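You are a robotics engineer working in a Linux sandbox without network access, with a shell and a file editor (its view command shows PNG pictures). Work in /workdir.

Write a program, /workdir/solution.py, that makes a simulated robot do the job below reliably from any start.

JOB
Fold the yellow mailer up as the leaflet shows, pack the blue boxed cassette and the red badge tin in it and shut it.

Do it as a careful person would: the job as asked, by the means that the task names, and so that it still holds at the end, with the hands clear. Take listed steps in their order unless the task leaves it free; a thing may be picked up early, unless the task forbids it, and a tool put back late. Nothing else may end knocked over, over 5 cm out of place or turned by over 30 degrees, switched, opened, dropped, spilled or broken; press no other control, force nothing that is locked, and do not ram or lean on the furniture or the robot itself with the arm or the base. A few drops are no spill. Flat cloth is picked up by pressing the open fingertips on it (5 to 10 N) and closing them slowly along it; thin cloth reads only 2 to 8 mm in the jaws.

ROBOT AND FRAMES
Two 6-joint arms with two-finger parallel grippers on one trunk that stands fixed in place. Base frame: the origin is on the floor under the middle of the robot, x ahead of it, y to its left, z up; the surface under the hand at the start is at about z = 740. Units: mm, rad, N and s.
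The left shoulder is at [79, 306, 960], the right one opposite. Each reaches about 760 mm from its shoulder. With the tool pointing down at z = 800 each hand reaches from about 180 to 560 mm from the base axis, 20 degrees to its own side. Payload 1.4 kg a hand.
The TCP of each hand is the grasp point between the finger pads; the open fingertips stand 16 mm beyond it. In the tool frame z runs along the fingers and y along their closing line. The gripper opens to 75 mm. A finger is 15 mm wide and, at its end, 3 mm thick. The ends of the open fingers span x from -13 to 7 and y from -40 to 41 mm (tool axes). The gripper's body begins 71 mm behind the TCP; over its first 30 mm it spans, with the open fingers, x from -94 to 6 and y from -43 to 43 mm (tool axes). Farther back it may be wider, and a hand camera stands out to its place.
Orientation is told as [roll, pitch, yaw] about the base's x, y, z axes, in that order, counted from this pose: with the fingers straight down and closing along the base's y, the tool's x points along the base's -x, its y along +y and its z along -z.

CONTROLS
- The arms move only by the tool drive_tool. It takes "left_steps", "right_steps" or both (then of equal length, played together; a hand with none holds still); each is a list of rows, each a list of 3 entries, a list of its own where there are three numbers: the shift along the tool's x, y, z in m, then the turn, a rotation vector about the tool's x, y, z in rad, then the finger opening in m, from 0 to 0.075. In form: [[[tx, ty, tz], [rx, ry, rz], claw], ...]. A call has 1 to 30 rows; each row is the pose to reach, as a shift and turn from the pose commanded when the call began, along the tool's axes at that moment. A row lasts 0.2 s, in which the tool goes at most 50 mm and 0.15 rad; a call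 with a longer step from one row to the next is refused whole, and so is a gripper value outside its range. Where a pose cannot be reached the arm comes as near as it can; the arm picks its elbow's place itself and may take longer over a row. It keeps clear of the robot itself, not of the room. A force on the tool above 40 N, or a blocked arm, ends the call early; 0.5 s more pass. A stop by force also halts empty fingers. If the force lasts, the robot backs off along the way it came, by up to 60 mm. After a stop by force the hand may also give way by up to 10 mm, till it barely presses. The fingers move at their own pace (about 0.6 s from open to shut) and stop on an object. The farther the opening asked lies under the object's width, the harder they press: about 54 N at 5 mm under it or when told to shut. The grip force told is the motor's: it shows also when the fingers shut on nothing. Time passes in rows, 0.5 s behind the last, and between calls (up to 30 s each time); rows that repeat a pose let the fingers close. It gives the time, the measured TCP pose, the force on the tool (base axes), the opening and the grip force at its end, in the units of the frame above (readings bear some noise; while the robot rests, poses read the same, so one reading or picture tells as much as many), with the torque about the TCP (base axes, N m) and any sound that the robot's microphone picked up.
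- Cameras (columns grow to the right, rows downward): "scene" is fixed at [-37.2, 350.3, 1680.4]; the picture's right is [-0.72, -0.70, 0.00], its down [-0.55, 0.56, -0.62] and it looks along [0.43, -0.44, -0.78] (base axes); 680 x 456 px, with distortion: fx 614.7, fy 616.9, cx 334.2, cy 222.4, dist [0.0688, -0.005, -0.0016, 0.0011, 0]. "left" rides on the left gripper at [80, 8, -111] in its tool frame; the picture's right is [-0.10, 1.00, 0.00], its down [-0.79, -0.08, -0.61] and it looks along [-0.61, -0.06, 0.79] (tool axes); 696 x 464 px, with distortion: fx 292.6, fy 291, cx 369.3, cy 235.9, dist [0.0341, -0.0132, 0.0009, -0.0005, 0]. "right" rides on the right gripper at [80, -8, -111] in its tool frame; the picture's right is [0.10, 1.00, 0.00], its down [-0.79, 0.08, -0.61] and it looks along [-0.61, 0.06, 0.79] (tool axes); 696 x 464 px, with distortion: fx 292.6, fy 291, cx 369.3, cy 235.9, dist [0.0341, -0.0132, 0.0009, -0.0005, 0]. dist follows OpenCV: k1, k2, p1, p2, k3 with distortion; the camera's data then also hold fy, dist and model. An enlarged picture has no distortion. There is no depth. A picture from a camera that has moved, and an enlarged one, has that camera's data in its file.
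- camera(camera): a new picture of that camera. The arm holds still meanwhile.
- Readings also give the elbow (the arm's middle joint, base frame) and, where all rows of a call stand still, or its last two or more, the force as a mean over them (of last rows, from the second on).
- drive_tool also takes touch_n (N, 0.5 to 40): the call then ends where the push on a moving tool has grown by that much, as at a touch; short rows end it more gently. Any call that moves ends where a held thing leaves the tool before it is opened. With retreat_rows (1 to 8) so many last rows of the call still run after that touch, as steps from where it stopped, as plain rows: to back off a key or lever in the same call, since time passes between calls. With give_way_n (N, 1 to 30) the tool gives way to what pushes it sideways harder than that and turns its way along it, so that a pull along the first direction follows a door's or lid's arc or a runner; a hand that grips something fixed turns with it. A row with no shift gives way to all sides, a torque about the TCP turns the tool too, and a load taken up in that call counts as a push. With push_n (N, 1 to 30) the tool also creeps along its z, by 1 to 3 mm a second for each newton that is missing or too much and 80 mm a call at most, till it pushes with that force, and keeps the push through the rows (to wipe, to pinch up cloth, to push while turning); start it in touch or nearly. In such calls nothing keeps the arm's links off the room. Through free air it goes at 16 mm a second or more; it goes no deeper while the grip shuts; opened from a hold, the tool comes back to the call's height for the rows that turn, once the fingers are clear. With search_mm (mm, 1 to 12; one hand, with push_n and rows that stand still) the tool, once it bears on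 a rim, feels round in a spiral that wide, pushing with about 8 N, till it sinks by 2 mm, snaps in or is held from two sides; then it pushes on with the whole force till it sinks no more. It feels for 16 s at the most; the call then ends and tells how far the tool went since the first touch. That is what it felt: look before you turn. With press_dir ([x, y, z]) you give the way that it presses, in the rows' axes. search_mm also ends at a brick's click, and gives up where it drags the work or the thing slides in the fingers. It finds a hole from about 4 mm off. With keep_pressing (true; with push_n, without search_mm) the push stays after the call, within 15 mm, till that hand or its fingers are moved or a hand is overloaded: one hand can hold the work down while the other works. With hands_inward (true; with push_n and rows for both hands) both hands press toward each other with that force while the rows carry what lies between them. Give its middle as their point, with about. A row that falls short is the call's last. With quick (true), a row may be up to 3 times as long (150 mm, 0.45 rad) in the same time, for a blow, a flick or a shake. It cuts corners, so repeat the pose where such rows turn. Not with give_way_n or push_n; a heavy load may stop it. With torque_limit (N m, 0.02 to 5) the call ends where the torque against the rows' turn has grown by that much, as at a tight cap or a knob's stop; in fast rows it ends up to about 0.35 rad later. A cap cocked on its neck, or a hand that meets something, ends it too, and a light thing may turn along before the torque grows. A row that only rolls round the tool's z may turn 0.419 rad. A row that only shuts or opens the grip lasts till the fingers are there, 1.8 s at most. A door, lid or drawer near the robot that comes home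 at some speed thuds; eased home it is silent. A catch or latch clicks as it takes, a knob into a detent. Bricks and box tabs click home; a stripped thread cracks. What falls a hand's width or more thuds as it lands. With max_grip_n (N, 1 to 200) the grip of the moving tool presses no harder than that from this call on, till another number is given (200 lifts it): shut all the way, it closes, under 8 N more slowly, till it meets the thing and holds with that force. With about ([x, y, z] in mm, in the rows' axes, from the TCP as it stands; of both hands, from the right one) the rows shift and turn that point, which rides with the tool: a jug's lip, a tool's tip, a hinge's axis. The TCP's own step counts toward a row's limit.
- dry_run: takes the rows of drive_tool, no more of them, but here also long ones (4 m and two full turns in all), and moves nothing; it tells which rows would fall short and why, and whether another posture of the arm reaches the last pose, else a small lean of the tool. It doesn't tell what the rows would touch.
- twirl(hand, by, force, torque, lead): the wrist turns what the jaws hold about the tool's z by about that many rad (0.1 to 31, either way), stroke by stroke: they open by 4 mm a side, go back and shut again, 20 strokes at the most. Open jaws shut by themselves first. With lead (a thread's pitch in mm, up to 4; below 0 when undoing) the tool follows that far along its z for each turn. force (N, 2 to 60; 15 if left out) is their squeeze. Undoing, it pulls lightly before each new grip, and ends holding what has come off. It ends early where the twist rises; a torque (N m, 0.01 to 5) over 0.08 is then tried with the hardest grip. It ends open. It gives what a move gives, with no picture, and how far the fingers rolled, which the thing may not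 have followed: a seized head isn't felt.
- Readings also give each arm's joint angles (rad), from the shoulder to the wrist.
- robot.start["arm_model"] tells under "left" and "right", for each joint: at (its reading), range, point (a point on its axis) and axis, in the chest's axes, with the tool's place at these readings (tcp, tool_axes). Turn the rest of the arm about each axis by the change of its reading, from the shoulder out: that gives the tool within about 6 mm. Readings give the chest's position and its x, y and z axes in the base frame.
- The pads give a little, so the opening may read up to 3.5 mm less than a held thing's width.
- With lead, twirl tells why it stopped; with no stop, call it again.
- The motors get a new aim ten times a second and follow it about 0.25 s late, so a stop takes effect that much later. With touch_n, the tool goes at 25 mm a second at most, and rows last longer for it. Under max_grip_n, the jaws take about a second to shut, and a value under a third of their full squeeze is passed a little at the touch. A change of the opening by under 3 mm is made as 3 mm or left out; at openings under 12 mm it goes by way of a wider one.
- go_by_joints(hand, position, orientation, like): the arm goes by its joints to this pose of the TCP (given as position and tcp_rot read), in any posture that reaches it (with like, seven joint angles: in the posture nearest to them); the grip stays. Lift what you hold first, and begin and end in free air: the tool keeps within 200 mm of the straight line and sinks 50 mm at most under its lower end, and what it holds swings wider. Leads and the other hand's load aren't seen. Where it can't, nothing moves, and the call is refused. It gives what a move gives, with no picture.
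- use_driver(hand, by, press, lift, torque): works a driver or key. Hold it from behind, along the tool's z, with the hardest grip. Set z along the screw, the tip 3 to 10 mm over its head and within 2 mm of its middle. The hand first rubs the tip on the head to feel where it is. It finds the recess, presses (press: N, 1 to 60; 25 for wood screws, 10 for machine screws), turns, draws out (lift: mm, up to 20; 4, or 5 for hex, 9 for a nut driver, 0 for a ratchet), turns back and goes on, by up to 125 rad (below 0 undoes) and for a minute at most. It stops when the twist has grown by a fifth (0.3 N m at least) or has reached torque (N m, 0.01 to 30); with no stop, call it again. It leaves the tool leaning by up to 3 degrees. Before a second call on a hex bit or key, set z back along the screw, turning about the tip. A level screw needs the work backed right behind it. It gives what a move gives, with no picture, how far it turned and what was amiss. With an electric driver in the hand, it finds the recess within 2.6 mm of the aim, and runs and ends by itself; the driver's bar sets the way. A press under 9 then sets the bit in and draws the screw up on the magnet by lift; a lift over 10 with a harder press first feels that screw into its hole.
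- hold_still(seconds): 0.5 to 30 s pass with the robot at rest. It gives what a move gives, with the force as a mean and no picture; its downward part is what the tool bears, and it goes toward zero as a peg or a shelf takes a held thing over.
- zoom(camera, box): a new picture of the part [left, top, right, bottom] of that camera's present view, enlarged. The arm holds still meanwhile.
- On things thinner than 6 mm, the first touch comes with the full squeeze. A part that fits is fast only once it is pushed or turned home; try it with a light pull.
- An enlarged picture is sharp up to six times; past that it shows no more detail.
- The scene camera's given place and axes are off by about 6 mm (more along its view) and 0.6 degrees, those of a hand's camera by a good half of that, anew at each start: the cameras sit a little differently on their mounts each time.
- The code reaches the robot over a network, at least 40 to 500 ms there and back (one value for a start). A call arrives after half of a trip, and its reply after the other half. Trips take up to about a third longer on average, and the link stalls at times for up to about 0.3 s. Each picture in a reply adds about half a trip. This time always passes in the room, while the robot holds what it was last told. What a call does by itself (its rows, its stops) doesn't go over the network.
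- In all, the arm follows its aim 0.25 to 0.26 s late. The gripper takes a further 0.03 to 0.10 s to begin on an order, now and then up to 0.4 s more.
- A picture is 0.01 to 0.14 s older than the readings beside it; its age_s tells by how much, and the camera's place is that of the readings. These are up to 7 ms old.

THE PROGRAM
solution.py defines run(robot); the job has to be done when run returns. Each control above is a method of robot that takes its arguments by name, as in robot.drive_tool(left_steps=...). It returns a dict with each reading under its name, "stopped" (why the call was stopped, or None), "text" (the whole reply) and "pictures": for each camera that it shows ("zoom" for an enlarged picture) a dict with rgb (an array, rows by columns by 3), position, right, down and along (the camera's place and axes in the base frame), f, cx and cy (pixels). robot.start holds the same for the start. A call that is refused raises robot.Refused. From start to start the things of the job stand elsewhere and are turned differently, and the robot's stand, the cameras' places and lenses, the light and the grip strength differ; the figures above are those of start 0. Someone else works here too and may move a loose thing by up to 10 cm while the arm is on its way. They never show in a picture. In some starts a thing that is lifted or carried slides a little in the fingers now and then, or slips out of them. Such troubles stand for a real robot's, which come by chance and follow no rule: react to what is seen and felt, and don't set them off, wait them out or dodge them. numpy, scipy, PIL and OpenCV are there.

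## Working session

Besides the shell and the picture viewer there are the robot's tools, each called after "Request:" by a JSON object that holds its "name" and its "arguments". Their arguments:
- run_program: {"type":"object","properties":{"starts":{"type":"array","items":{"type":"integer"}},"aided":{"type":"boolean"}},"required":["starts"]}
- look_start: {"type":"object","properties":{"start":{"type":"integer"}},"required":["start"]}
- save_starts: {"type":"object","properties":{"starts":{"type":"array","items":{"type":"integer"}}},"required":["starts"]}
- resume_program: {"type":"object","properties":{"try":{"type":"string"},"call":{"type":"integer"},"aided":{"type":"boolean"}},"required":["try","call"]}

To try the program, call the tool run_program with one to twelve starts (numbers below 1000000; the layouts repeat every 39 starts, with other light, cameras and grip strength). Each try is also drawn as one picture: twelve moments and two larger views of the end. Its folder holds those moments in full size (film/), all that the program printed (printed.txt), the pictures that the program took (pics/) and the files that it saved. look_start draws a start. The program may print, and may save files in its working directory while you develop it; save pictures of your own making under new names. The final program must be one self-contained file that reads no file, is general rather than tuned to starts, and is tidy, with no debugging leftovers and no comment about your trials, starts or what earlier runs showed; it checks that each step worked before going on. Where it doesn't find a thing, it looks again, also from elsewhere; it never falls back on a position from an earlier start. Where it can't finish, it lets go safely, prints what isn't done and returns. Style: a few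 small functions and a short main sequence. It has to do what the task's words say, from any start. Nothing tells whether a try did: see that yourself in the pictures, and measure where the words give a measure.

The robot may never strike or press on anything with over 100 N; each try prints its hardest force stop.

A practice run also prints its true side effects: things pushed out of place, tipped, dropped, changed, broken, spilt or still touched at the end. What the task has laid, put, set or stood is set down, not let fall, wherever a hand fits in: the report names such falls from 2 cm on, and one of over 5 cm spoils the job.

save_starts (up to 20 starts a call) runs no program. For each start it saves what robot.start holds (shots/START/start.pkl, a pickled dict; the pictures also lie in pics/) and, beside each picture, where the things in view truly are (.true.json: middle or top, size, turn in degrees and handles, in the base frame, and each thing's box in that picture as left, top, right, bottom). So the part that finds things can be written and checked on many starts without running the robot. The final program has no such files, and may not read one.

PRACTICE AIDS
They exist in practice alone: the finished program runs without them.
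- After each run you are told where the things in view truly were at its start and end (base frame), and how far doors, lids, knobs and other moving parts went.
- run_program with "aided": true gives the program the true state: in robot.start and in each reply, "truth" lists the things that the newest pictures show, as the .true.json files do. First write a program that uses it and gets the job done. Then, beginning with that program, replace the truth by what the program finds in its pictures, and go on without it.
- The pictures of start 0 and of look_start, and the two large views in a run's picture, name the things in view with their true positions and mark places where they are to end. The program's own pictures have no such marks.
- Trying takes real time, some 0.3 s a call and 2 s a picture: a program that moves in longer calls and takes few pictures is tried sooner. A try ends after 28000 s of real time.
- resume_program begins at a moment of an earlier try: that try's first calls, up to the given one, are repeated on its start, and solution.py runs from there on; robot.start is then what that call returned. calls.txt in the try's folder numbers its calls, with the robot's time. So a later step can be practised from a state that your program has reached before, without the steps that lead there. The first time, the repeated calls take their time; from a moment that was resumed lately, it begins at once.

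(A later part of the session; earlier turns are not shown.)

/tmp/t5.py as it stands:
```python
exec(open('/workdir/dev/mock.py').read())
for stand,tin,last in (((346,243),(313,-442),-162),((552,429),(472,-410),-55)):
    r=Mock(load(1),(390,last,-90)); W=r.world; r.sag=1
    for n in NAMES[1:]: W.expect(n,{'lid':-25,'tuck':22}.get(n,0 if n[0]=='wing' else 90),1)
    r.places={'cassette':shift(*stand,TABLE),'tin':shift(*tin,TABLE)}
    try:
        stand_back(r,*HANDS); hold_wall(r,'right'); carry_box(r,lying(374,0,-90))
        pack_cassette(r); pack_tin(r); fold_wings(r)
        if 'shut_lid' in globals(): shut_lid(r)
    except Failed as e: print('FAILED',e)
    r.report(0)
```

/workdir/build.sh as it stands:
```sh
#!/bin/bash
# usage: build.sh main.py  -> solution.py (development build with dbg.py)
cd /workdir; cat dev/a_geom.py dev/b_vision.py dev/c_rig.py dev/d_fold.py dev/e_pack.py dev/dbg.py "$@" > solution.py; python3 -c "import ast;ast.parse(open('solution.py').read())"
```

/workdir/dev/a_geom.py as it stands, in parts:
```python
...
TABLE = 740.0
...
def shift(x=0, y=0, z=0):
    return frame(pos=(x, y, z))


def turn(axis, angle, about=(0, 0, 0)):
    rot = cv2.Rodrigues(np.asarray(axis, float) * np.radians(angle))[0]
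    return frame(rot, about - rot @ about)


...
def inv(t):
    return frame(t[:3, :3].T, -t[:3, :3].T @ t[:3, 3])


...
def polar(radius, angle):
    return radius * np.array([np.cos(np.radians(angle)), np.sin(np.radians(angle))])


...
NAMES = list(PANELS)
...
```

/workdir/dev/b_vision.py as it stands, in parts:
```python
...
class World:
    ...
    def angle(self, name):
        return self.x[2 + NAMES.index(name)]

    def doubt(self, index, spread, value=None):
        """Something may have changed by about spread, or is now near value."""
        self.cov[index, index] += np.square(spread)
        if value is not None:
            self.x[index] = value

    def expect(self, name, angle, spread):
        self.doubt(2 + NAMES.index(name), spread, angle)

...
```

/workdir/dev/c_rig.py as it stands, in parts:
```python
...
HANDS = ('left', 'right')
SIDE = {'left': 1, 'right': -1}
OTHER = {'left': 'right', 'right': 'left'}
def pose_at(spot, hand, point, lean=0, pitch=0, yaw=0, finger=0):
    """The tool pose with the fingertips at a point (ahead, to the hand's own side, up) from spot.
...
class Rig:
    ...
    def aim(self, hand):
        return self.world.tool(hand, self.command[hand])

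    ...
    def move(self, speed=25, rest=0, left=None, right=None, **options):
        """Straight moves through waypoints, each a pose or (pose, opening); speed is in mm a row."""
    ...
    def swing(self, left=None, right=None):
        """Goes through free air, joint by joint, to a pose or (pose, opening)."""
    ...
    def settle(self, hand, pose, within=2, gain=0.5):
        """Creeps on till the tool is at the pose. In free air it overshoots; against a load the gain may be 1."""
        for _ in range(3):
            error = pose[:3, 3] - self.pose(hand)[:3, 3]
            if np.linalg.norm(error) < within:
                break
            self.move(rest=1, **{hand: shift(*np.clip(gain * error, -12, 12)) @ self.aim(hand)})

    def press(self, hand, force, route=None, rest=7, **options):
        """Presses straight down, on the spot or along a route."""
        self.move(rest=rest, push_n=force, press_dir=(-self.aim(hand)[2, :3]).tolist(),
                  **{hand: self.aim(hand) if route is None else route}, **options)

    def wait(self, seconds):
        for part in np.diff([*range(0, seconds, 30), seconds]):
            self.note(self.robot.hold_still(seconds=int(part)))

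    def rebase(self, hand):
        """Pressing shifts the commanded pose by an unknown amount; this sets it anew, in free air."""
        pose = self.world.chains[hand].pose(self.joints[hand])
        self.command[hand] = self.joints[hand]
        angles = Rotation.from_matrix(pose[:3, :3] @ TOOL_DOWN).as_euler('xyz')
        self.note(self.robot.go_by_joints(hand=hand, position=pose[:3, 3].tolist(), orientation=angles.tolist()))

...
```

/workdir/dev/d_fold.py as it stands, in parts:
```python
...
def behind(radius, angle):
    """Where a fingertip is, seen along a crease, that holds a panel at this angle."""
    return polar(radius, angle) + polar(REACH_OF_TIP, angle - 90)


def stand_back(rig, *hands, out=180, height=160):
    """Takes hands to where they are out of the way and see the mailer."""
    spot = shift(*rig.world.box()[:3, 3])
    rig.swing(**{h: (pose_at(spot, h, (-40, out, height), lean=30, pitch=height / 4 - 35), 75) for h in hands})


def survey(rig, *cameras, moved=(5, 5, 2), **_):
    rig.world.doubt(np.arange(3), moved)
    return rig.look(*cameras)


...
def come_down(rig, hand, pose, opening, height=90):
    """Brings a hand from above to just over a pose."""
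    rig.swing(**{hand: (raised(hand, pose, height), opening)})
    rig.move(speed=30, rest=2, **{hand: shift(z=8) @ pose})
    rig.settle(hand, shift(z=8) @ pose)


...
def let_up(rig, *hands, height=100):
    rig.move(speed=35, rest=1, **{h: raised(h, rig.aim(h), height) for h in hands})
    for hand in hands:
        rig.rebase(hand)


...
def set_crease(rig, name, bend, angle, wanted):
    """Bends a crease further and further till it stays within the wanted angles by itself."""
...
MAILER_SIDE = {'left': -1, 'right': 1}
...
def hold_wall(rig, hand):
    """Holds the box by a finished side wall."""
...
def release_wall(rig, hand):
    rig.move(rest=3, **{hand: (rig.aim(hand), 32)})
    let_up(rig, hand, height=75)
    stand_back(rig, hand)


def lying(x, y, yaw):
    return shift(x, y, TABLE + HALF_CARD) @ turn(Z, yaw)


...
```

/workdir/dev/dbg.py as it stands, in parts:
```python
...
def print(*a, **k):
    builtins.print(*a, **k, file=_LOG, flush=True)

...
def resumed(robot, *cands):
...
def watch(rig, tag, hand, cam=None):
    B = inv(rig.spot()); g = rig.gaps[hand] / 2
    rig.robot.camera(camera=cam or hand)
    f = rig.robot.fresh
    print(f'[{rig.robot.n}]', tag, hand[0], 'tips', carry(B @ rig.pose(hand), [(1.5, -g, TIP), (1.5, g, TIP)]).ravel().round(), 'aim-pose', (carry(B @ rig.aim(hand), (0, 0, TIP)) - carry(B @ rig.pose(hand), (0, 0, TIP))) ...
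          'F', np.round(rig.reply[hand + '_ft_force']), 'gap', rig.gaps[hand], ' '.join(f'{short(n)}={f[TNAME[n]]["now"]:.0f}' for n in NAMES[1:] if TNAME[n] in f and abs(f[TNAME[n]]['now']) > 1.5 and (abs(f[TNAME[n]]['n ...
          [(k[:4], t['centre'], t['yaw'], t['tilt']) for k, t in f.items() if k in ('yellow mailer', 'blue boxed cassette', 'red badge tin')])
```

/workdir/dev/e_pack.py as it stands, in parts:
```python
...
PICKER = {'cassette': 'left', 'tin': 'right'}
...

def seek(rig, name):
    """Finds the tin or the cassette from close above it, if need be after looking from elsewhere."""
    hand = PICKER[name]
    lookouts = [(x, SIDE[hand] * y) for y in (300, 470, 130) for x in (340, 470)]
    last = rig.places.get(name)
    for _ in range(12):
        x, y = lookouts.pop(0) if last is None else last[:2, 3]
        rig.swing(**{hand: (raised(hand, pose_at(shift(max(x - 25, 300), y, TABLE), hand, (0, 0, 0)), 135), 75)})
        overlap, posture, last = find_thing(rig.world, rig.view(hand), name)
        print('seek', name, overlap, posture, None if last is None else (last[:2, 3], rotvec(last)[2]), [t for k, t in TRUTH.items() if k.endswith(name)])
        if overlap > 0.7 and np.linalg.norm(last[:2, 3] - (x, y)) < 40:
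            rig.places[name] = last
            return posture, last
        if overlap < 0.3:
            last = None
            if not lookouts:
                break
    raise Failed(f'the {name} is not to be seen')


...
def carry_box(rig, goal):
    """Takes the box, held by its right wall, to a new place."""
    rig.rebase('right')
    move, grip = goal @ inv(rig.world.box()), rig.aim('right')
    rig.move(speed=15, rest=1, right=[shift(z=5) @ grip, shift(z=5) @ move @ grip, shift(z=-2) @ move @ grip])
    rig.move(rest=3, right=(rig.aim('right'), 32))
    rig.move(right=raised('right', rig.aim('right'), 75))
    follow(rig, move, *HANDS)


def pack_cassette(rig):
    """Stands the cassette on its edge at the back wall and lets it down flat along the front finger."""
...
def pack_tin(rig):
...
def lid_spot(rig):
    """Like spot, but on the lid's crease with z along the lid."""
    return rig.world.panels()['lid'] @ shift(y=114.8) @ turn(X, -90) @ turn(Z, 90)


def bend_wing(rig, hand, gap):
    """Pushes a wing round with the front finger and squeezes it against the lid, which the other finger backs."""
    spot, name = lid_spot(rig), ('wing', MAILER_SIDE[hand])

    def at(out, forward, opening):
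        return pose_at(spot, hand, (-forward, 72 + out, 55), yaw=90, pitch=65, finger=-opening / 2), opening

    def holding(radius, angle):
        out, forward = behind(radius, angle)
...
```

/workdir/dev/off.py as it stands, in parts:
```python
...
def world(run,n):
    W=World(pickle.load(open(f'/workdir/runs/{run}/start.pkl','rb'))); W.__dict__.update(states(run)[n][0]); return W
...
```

```bash
cd /workdir && ./lg
```

```text
runs/048_start1
resumed ('047_start1', 402) 4.426927168342097
[408] fit1 l found [216 308] box [ 390.2 -172.2  -91. ] err [-4.8  4.8  1. ] tilt 0 front 89/89 back 89/89 lid -24/-25 front earR 90/90 back earR 90/90 outerR 90/90 topR 90/92 innerR 90/89 front earL 90/90 topL 86/86 innerL 91/93
   [410] drive_tool: None | right hand out of reach, approached as far as the arm can: row 12 (row 12: the arm would meet the other arm; short by 7.0 mm and 0.0 rad)
[415] fit2 lr found [437 669] box [375.6 -19.1 -88.9] err [-4.4  6.9  1.1] tilt 0 front earR 90/90 back earR 90/90 outerR 90/90 topR 90/90 innerR 90/89 front earL 90/90 outerL 90/90 topL 87/86 innerL 91/93
seek cassette 0.9615752405448635 upright (array([328.8, 245.2]), np.float64(1.879076056043616)) [{'name': 'blue boxed cassette', 'centre': [346.0, 243.0, 783.0], 'size': [109.0, 70.0, 17.0], 'yaw': -89.0, 'tilt': 90, 'foot_top_z': [748.0, 818.0]}]
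[423] grasped l tips [-50. 265.  53. -33. 265.  53.] aim-pose [ 1. -0. -0.] F [ 1. -1. -1.] gap 16.6 lid=-25 tuck=22 [('yell', [380.0, -26.0, 741.0], -90.0, 0), ('blue', [346.0, 243.0, 783.0], -89.0, 91)]
[426] above l tips [-13.  -2. 122.   3.  -2. 125.] aim-pose [ 1.  3. -0.] F [-4.  8. -1.] gap 16.6 lid=-25 tuck=22 [('yell', [380.0, -26.0, 741.0], -90.0, 0), ('blue', [382.0, -22.0, 851.0], -90.0, 102)]
   [427] drive_tool: None | left hand out of reach, approached as far as the arm can: row 7 (row 7: the arm would meet the other arm; short by 9.0 mm and 0.017 rad)
   [428] drive_tool: None | left hand out of reach, approached as far as the arm can: row 1 (row 1: the arm would meet the robot's body; short by 0.0 mm and 0.0 rad)
[429] stood l tips [-0. -0. 71. 15. -1. 77.] aim-pose [0. 0. 0.] F [-0.  0.  1.] gap 16.6 lid=-25 [('yell', [380.0, -26.0, 741.0], -90.0, 0), ('blue', [398.0, -19.0, 802.0], -90.0, 111)]
   [431] drive_tool: None | left hand out of reach, approached as far as the arm can: row 2 (row 2: the arm would meet the other arm; short by 5.0 mm and 0.017 rad)
[432] leaning l tips [-1. -0. 69. 15. -0. 75.] aim-pose [0. 0. 0.] F [-1.  2.  2.] gap 16.6 lid=-25 [('yell', [380.0, -26.0, 741.0], -90.0, 0), ('blue', [397.0, -19.0, 800.0], -90.0, 111)]
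   [433] drive_tool: None | left hand out of reach, approached as far as the arm can: row 1 (row 1: the arm would meet the other arm; short by 4.0 mm and 0.017 rad)
[434] down l tips [-12.   1.  63.  26.   0.  78.] aim-pose [0. 0. 0.] F [ 2. -3. -0.] gap 40.6 lid=-25 [('yell', [380.0, -26.0, 741.0], -90.0, 0), ('blue', [394.0, -18.0, 778.0], -90.0, 115)]
[437] fit3 l found [260 352] box [370.8 -18.7 -89.5] err [-8.2  7.3  0.5] tilt 0 front earR 90/90 back earR 90/90 outerR 91/90 topR 91/90 innerR 90/89 front earL 90/90 outerL 90/90 topL 87/86 innerL 91/93
seek tin 0.9155489459687388 flat (array([ 314.5, -435.6]), np.float64(0.0)) [{'name': 'red badge tin', 'centre': [313.0, -442.0, 749.0], 'size': [50.0, 50.0, 18.0], 'yaw': 163.0, 'tilt': 0, 'foot_top_z': [740.0, 758.0]}]
[446] grasped r tips [ -42. -434.    3.  -78. -402.    3.] aim-pose [ 5.  2. -2.] F [1. 0. 4.] gap 48.6 lid=-27 tuck=22 [('yell', [379.0, -26.0, 741.0], -90.0, 0), ('blue', [363.0, -19.0, 751.0], -90.0, 180), ('red ', [316.0, -444.0, 749.0], 164.0, 0)]
[451] stood r tips [ 29.  -5.  24. -20.  -3.  24.] aim-pose [-1.  4.  5.] F [-6. -5.  9.] gap 48.6  [('yell', [379.0, -26.0, 741.0], -90.0, 0), ('blue', [363.0, -19.0, 751.0], -90.0, 180), ('red ', [385.0, -33.0, 769.0], -156.0, 1)]
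[456] fit4 r found [241 323] box [370.7 -17.7 -88.3] err [-8.3  8.3  1.7] tilt 0 front earR 90/90 outerR 91/90 topR 91/90 innerR 90/89 front earL 90/90 back earL 90/90 outerL 90/90 topL 87/86 innerL 91/93
[461] fit5 l found [245 332] box [372.1 -19.9 -88.7] err [-7.9  6.1  1.3] tilt 0 front 89/89 back 89/89 lid -25/-27 front earR 90/90 back earR 90/90 outerR 91/90 topR 91/91 innerR 90/90 topL 87/86 innerL 91/93
[466] wing l tips [ 63. 106. 117.  73. 106. 113.] aim-pose [-4. -1.  3.] F [10.  3. -2.] gap 10.9 lid=-13 wingL=8 [('yell', [380.0, -26.0, 741.0], -90.0, 0), ('blue', [363.0, -20.0, 751.0], -89.0, 180), ('red ', [385.0, -33.0, 769.0], -155.0, 0)]
[468] wing l tips [ 50.  77. 125.  99.  78. 104.] aim-pose [-4. -1. -0.] F [5. 2. 1.] gap 53.1 lid=2 tuck=22 wingL=2 [('yell', [379.0, -25.0, 741.0], -89.0, 0), ('blue', [362.0, -19.0, 751.0], -89.0, 180), ('red ', [385.0, -33.0, 769.0], -155.0, 0)]
[473] wing l tips [ 54.  49. 121.  94.  49. 103.] aim-pose [-3.  0. -1.] F [-5.  1. -0.] gap 43.8 lid=2 tuck=22 wingL=4 [('yell', [379.0, -25.0, 741.0], -89.0, 0), ('blue', [362.0, -19.0, 751.0], -88.0, 180), ('red ', [385.0, -32.0, 769.0], -155.0, 0)]
[476] squeezed l tips [ 67.  38. 117.  79.  38. 111.] aim-pose [-1.  1. -3.] F [1. 1. 1.] gap 13.4 lid=-5 tuck=22 [('yell', [379.0, -25.0, 741.0], -89.0, 0), ('blue', [362.0, -19.0, 751.0], -88.0, 180), ('red ', [385.0, -32.0, 769.0], -155.0, 0)]
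[479] fit7 l found 0 box [372.1 -19.9 -88.7] err [-6.9  5.1  0.3] tilt 0 front 89/89 back 89/91 lid -25/-6! front earR 90/90 outerR 91/90 topR 91/91 innerR 90/90 front earL 90/90 wingL 92/1! topL 87/86 innerL 91/93
[484] wing l tips [ 44. 106. 117.  55. 106. 116.] aim-pose [-4. -1.  1.] F [ 8.  2. -2.] gap 10.9 wingL=9 [('yell', [379.0, -25.0, 741.0], -89.0, 0), ('blue', [362.0, -19.0, 751.0], -88.0, 180), ('red ', [385.0, -32.0, 769.0], -154.0, 0)]
[486] wing l tips [ 34.  77. 121.  87.  78. 117.] aim-pose [-8. -1. -3.] F [2. 4. 2.] gap 52.8 lid=16 wingL=5 [('yell', [379.0, -25.0, 741.0], -88.0, 0), ('blue', [362.0, -19.0, 751.0], -88.0, 180), ('red ', [384.0, -32.0, 769.0], -154.0, 0)]
[491] wing l tips [ 36.  49. 119.  79.  49. 116.] aim-pose [-12.   2.  -4.] F [11.  0.  0.] gap 43.2 lid=16 tuck=23 wingL=13 [('yell', [379.0, -25.0, 741.0], -88.0, 0), ('blue', [362.0, -19.0, 751.0], -88.0, 180), ('red ', [384.0, -32.0, 769.0], -154.0, 0)]
[494] squeezed l tips [ 46.  39. 116.  59.  39. 115.] aim-pose [-5.  1. -3.] F [-2.  2.  1.] gap 13.4 lid=14 tuck=23 wingL=5 [('yell', [379.0, -25.0, 741.0], -88.0, 0), ('blue', [362.0, -19.0, 751.0], -88.0, 180), ('red ', [384.0, -32.0, 769.0], -154.0, 0)]
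[497] fit8 l found [207 354] box [365.1 -19.9 -87.1] err [-11.9   4.1  -0.1] tilt 0 front 89/90 back 89/91 lid 6/3 front earR 90/90 outerR 91/90 topR 91/91 innerR 90/90 front earL 90/90 wingL 92/1! topL 87/86 innerL 91/93
[502] wing l tips [ 35. 106. 113.  46. 106. 114.] aim-pose [-6. -1.  0.] F [ 7.  1. -2.] gap 10.9 wingL=12 [('yell', [377.0, -24.0, 741.0], -87.0, 0), ('blue', [360.0, -18.0, 751.0], -87.0, 180), ('red ', [383.0, -31.0, 769.0], -153.0, 0)]
[504] wing l tips [ 15.  79. 111.  67.  79. 116.] aim-pose [-0. -2.  1.] F [-3.  3.  3.] gap 52.8 lid=4 wingL=89 [('yell', [378.0, -24.0, 742.0], -87.0, 0), ('blue', [361.0, -19.0, 752.0], -87.0, 180), ('red ', [384.0, -31.0, 769.0], -153.0, 0)]
[508] wing l tips [ 23.  49. 113.  67.  49. 116.] aim-pose [1. 0. 2.] F [ 5. -1.  0.] gap 44.2 lid=-3 tuck=23 wingL=127 [('yell', [379.0, -24.0, 741.0], -88.0, 0), ('blue', [362.0, -19.0, 751.0], -87.0, 180), ('red ', [385.0, -31.0, 769.0], -154.0, 0)]
[511] squeezed l tips [ 43.  39. 116.  56.  39. 117.] aim-pose [-2. -1.  0.] F [-1.  2.  1.] gap 12.2 lid=4 tuck=18 wingL=166 [('yell', [380.0, -24.0, 742.0], -88.0, 0), ('blue', [363.0, -19.0, 752.0], -88.0, 180), ('red ', [386.0, -31.0, 769.0], -154.0, 0)]
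[514] fit9 l found [242 355] box [369.1 -20.8 -88.2] err [-10.9   3.2  -0.2] tilt 0 front 89/90 back 89/90 lid 2/-1 front earR 90/90 outerR 91/90 topR 91/91 innerR 90/90 front earL 90/90 wingL 99/99 topL 87/86 innerL 91/93
[526] fit10 r found [149 277] box [376.8 -16.2 -87.9] err [-10.2   9.8   2.1] tilt 0 front 89/89 back 89/90 lid 2/8! front earR 90/90 innerR 90/90 front earL 90/90 back earL 90/90 wingL 99/86! outerL 90/90 topL 87/87 innerL 91/94
[531] wing r tips [  44. -107.  114.   33. -107.  113.] aim-pose [-7.  2.  0.] F [ 8. -4. -3.] gap 10.9 lid=12 wingR=16 wingL=85 [('yell', [386.0, -26.0, 742.0], -90.0, 0), ('blue', [369.0, -20.0, 752.0], -90.0, 180), ('red ', [391.0, -33.0, 769.0], -156.0, 0)]
[533] wing r tips [ 66. -79. 116.  13. -79. 110.] aim-pose [-0.  3.  1.] F [ 1. -4.  0.] gap 53.4 lid=8 wingR=90 wingL=86 [('yell', [386.0, -27.0, 742.0], -90.0, 0), ('blue', [369.0, -20.0, 752.0], -90.0, 180), ('red ', [390.0, -33.0, 769.0], -156.0, 0)]
[537] wing r tips [ 65. -50. 117.  21. -50. 112.] aim-pose [2. 0. 1.] F [ 2. -2.  2.] gap 43.5 lid=8 tuck=22 wingR=139 wingL=86 [('yell', [388.0, -26.0, 742.0], -90.0, 0), ('blue', [370.0, -20.0, 752.0], -89.0, 180), ('red ', [392.0, -32.0, 770.0], -155.0, 0)]
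[540] squeezed r tips [ 51. -39. 116.  39. -39. 115.] aim-pose [ 1. -0. -0.] F [-3. -2.  1.] gap 12.2 lid=7 tuck=16 wingR=166 wingL=86 [('yell', [389.0, -26.0, 742.0], -89.0, 0), ('blue', [372.0, -20.0, 752.0], -89.0, 180), ('red ', [394.0, -32.0, 770.0], -155.0, 0)]
[543] fit11 r found [185 292] box [377.6 -14.8 -86.7] err [-12.4  11.2   2.3] tilt 0 front 89/88 back 89/90 lid 7/6 front earR 90/90 wingR 98/99 topR 91/90 front earL 90/90 back earL 90/90 wingL 86/85 outerL 90/90 topL 87/87 innerL 91/94
```

```bash
cd /workdir && python3 - <<'EOF'
s=open('dev/c_rig.py').read()
s=s.replace('''    def press(self, hand, force''','''    def track(self, hand, poses, speed=8):
        """Goes through poses against a load, leading by as much as the tool has trailed so far."""
        lead = np.zeros(3)
        for pose in poses:
            self.move(speed=speed, rest=1, **{hand: shift(*lead) @ pose})
            lead = np.clip(lead + 0.8 * (pose[:3, 3] - self.pose(hand)[:3, 3]), (-25, -25, -8), (25, 25, 8))
            watch(self, 'track', hand)

    def press(self, hand, force''')
open('dev/c_rig.py','w').write(s)
s=open('dev/e_pack.py').read()
s=s.replace('''    rig.rebase('right')
    move, grip''','''    rig.swing(left=aside(rig, 'left'))
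    rig.rebase('right')
    move, grip''')
s=s.replace('''def seek(rig, name):''','''def aside(rig, hand):
    """A pose that leaves all the room in front of the robot to the other arm."""
    return pose_at(shift(330, 0, TABLE), hand, (0, 370, 170), lean=10, pitch=10), 75


def seek(rig, name):''')
s=s.replace('''    hand = PICKER[name]
    lookouts''','''    hand = PICKER[name]
    rig.swing(**{OTHER[hand]: aside(rig, OTHER[hand])})
    lookouts''')
a=s.index('def bend_wing'); 
s=s[:a]+'''def wing_pose(spot, hand, out, forward, opening, turned=0):
    """The pose with the front fingertip so far out from a wing's crease and in front of the lid."""
    swung = turn(Z, SIDE[hand] * turned, (0, 72 * SIDE[hand], 0))
    return pose_at(spot @ swung, hand, (-forward, 72 + out, 52), yaw=90, pitch=65, finger=-opening / 2), opening


def twist_wing(rig, hand):
    """Gives a wing its first bend between both fingers, so that the loose lid is not pushed away."""
    spot = lid_spot(rig)
    rig.swing(**{hand: wing_pose(spot, hand, 85, 25, 50)})
    rig.move(speed=15, rest=1, **{hand: wing_pose(spot, hand, 14, 25, 50)})
    rig.move(rest=4, **{hand: wing_pose(spot, hand, 14, 3, 6)})
    watch(rig, 'forked', hand)
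    rig.move(speed=8, rest=15, **{hand: [wing_pose(spot, hand, 14, 3, 6, a) for a in np.linspace(15, 100, 7)]})
    watch(rig, 'twisted', hand)
    rig.move(speed=12, **{hand: [wing_pose(spot, hand, 18, 12, 30, 75), wing_pose(spot, hand, 25, 20, 45, 45),
                                 wing_pose(spot, hand, 85, 20, 45, 35)]})
    rig.world.expect(('wing', MAILER_SIDE[hand]), 45, 10)
    rig.world.doubt(2 + NAMES.index('lid'), 6)
    survey(rig, hand, moved=(3, 3, 1))


def squeeze_wing(rig, hand, gap):
    """Pushes a wing round with the front finger and squeezes it against the lid, which the other finger backs."""
    spot, name = lid_spot(rig), ('wing', MAILER_SIDE[hand])

    def holding(radius, angle):
        out, forward = behind(radius, angle)
        return wing_pose(spot, hand, out, forward, max(forward, 0) + 16)
    first = rig.world.angle(name) - 25
    rig.swing(**{hand: holding(85, min(first, 25))})
    rig.move(speed=15, **{hand: holding(42, first)})
    rig.settle(hand, holding(42, first)[0])
    rig.move(speed=8, rest=1, **{hand: [holding(np.interp(a, (30, 90), (42, 36)), a) for a in np.linspace(first, 135, 8)[1:]]})
    rig.settle(hand, holding(36, 135)[0], gain=1)
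    watch(rig, 'wing', hand)
    lag = rig.aim(hand) @ inv(holding(36, 135)[0])
    rig.move(speed=5, rest=6, max_grip_n=30, **{hand: (lag @ wing_pose(spot, hand, -33, gap - 1.5, gap)[0], gap)})
    rig.wait(10)
    watch(rig, 'squeezed', hand)
    rig.move(speed=10, **{hand: [holding(36, a) for a in (135, 110, 85)] + [wing_pose(spot, hand, 90, 36, 56)]})
    rig.world.expect(name, 98, 8)
    rig.world.doubt(2 + NAMES.index('lid'), 8)
    stand_back(rig, hand)
    survey(rig, hand, moved=(4, 4, 2))


def fold_wings(rig):
    for hand in HANDS:
        hold_wall(rig, OTHER[hand])
        twist_wing(rig, hand)
        set_crease(rig, ('wing', MAILER_SIDE[hand]), lambda angle: squeeze_wing(rig, hand, 3 + 33 * np.sin(np.radians(angle))), 164, (87, 100))
        release_wall(rig, OTHER[hand])


def hold_rim(rig, hand):
    """Presses the box down by the top of a side wall, clear of the lid's way."""
    pose = pose_at(rig.spot(), hand, (-12, 79, 64), lean=42, pitch=10)
    come_down(rig, hand, shift(y=25 * SIDE[hand]) @ pose, 0, 40)
    rig.move(speed=8, rest=1, **{hand: shift(z=5) @ pose})
    rig.settle(hand, shift(z=5) @ pose, within=1)
    rig.press(hand, 22, rest=9, keep_pressing=True)
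    watch(rig, 'rim', hand)


def shut_lid(rig):
    hand, holder = HANDS
    survey(rig, holder, moved=(3, 3, 1))
    hold_rim(rig, holder)
    survey(rig, hand, moved=(3, 3, 1))
    spot, lid, tuck = rig.spot(), rig.world.angle('lid') + rig.world.angle('back') - 90, rig.world.angle('tuck')

    def tip(point, aside=-25):
        return spot @ shift(point[0], aside, point[1]) @ turn(Y, -35) @ pose_at(np.eye(4), hand, (0, 0, 2.5), yaw=90, pitch=30)

    def on_lid(lid, along, off=0):
        return (54, 60.8) + polar(along, 90 + lid) + polar(off, lid)

    def on_tuck(lid, tuck):
        slope = max(lid + tuck, 53)
        return on_lid(lid, 104.7) + polar(55.7, 90 + lid + tuck) - polar(17, 90 + slope) + polar(4.4, slope)
    rig.swing(left=(tip(on_tuck(lid, tuck) + (-20, 65), 40), 0))
    rig.move(left=[tip(on_tuck(lid, tuck) + (15, 30)), tip(on_tuck(lid, tuck - 12))])
    rig.settle(hand, tip(on_tuck(lid, tuck - 12)))
    rig.track(hand, [tip(on_tuck(lid, a)) for a in np.linspace(tuck, 112, 6)[1:]]
              + [tip(on_tuck(a, 112)) for a in np.linspace(lid, 69, 8)])
    rig.move(speed=10, left=[tip((-62, 72)), tip((-68, 110)), tip(on_lid(68, 88, 18), 0)])
    watch(rig, 'free', hand)
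    rig.move(speed=6, rest=1, left=[tip(on_lid(a, 88, 3), 0) for a in (72, 80, 86)])
    watch(rig, 'low', hand)
    rig.press(hand, 12, rest=20)
    watch(rig, 'shut', hand)
    let_up(rig, hand, holder, height=60)
    rig.world.expect('lid', 90, 3)
    rig.world.expect('tuck', 90, 3)
    stand_back(rig, *HANDS)
    survey(rig, *HANDS)
'''
open('dev/e_pack.py','w').write(s)
EOF
cat > dev/x5.py <<'EOF'


def run(robot):
    rig, c = resumed(robot, ('047_start1', 402)); W = rig.world
    rig.places = {'cassette': shift(346, 243, TABLE), 'tin': shift(313, -442, TABLE)}
    try:
        hold_wall(rig, 'right')
        carry_box(rig, lying(374, 0, -90))
        pack_cassette(rig)
        pack_tin(rig)
        fold_wings(rig)
        shut_lid(rig)
    except Failed as e:
        print('FAILED', e)
    rig.robot.hold_still(seconds=0.5)
EOF
python3 /tmp/t5.py | grep -v '^hold_wall' | head -n 32; ./build.sh dev/x_common.py dev/x5.py
```

```text
carry_box:68 r:finger/front earR=0 r:finger/outerR=3 r:finger/topR=3 r:finger/innerR=3 r:finger/front=6 r:finger/front earL=2 r:finger/topL=5 r:finger/innerL=5 r:finger/outerL=1
carry_box:69 r:finger/front=5
carry_box:70 r:camera/shelf=5
come_down:34<hold_wall:375 r:camera/shelf=5 l:camera/shelf=5
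come_down:35<hold_wall:375 r:camera/shelf=2 l:camera/shelf=2
twist_wing:138<fold_wings:179 l:J5=-7 r:J5=-7
twist_wing:142<fold_wings:179 l:finger/wingL=7 r:finger/wingR=7
twist_wing:144<fold_wings:179 l:finger/wingL=2 r:finger/wingR=2
squeeze_wing:162<fold_wings:180 l:finger/wingL=7 r:finger/wingR=7
squeeze_wing:166<fold_wings:180 l:finger/wingL=11 l:finger/tuck=2 r:finger/wingR=11 r:finger/tuck=2
squeeze_wing:169<fold_wings:180 l:finger/wingL=9 l:J5=-6 r:finger/wingR=9 r:J5=-6
let_up:51<release_wall:383 r:camera/shelf=5 l:camera/shelf=5
track:126<shut_lid:213 l:finger/tuck=2 l:finger/front=1
time 268.5 pics 15
carry_box:68 r:finger/front earR=0 r:finger/outerR=3 r:finger/topR=3 r:finger/innerR=3 r:finger/front=7
carry_box:69 r:finger/front=7
carry_box:70 r:camera/shelf=5
come_down:34<hold_wall:375 r:camera/shelf=5 l:camera/shelf=5
come_down:35<hold_wall:375 r:camera/shelf=2 l:camera/shelf=2
twist_wing:138<fold_wings:179 l:J5=-7 r:J5=-7
twist_wing:142<fold_wings:179 l:finger/wingL=7 r:finger/wingR=7
twist_wing:144<fold_wings:179 l:finger/wingL=2 r:finger/wingR=2
squeeze_wing:162<fold_wings:180 l:finger/wingL=7 r:finger/wingR=7
squeeze_wing:166<fold_wings:180 l:finger/wingL=11 l:finger/tuck=2 r:finger/wingR=11 r:finger/tuck=2
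squeeze_wing:169<fold_wings:180 l:finger/wingL=9 l:J5=-6 r:finger/wingR=9 r:J5=-6
let_up:51<release_wall:383 r:camera/shelf=5 l:camera/shelf=5
track:126<shut_lid:213 l:finger/tuck=2 l:finger/front=1
time 270.6 pics 15
```

```bash
cd /workdir && ls && cat build.sh && wc -l dev/*.py && cat dev/x5.py && cat dev/x_common.py
```

```text
build.sh
dev
lg
montage.py
pics
runs
shots
solution.py
start0
#!/bin/bash
# usage: build.sh main.py  -> solution.py (development build with dbg.py)
cd /workdir; cat dev/a_geom.py dev/b_vision.py dev/c_rig.py dev/d_fold.py dev/e_pack.py dev/dbg.py "$@" > solution.py; python3 -c "import ast;ast.parse(open('solution.py').read())"
  215 dev/a_geom.py
  326 dev/b_vision.py
   20 dev/base0.py
  163 dev/c_rig.py
  430 dev/d_fold.py
  186 dev/dbg.py
  225 dev/e_pack.py
   64 dev/flat.py
   28 dev/kin.py
   81 dev/mock.py
   38 dev/off.py
    7 dev/rect.py
   39 dev/x1.py
   48 dev/x2.py
   18 dev/x3.py
   18 dev/x4.py
   15 dev/x5.py
   28 dev/x_common.py
 1949 total


def run(robot):
    rig, c = resumed(robot, ('047_start1', 402)); W = rig.world
    rig.places = {'cassette': shift(346, 243, TABLE), 'tin': shift(313, -442, TABLE)}
    try:
        hold_wall(rig, 'right')
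        carry_box(rig, lying(374, 0, -90))
        pack_cassette(rig)
        pack_tin(rig)
        fold_wings(rig)
        shut_lid(rig)
    except Failed as e:
        print('FAILED', e)
    rig.robot.hold_still(seconds=0.5)


def calibrate_aided(rig):
    W = rig.world
    m = TRUTH['yellow mailer']; W.x[:3] = *m['centre'][:2], m['yaw']
    c = np.r_[W.x[:2], TABLE]
    for lean, yaw, out, up in ((0, 10, 130, 130), (25, 70, 140, 90), (-5, 0, 130, 60)):
        goals = {h: shift(*c + (-20, s * out, up)) @ turn(X, -s * lean) @ turn(Z, -s * yaw) @ frame(TOOL_DOWN) for h, s in SIDE.items()}
        rig.swing(**goals)
        vs = [rig.view(h) for h in HANDS]
        print([W.fit_fingertips(v) for v in vs], np.sum(list(W.fit(vs).values()), 0), W.x[:3])
    print(W.x[19:31], W.x[31:43])


def press(rig, hand, pose, depth=8):
    rig.move(**{hand: shift(z=12) @ pose})
    rig.settle(hand, shift(z=12) @ pose)
    rig.move(speed=6, rest=1, **{hand: shift(z=-12 - depth) @ rig.aim(hand)})


def lean_dir(x=0, y=0):
    return unit((np.tan(np.radians(x)), np.tan(np.radians(y)), -1))


def st(rig, hand, tag):
    B = inv(rig.world.box()); g = rig.gaps[hand] / 2
    print(f'[{rig.robot.n}]', tag, 'tips', carry(B @ rig.pose(hand), [(1.5, -g, TIP), (1.5, g, TIP)]).ravel(), 'aim-pose', carry(B @ rig.aim(hand), (0, 0, TIP)) - carry(B @ rig.pose(hand), (0, 0, TIP)),
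          'rot', rotvec(B @ rig.aim(hand) @ inv(B @ rig.pose(hand))), 'F', B[:3, :3] @ rig.reply[hand + '_ft_force'], 'gap', rig.gaps[hand], rig.reply[hand + '_grasp_force'])
```

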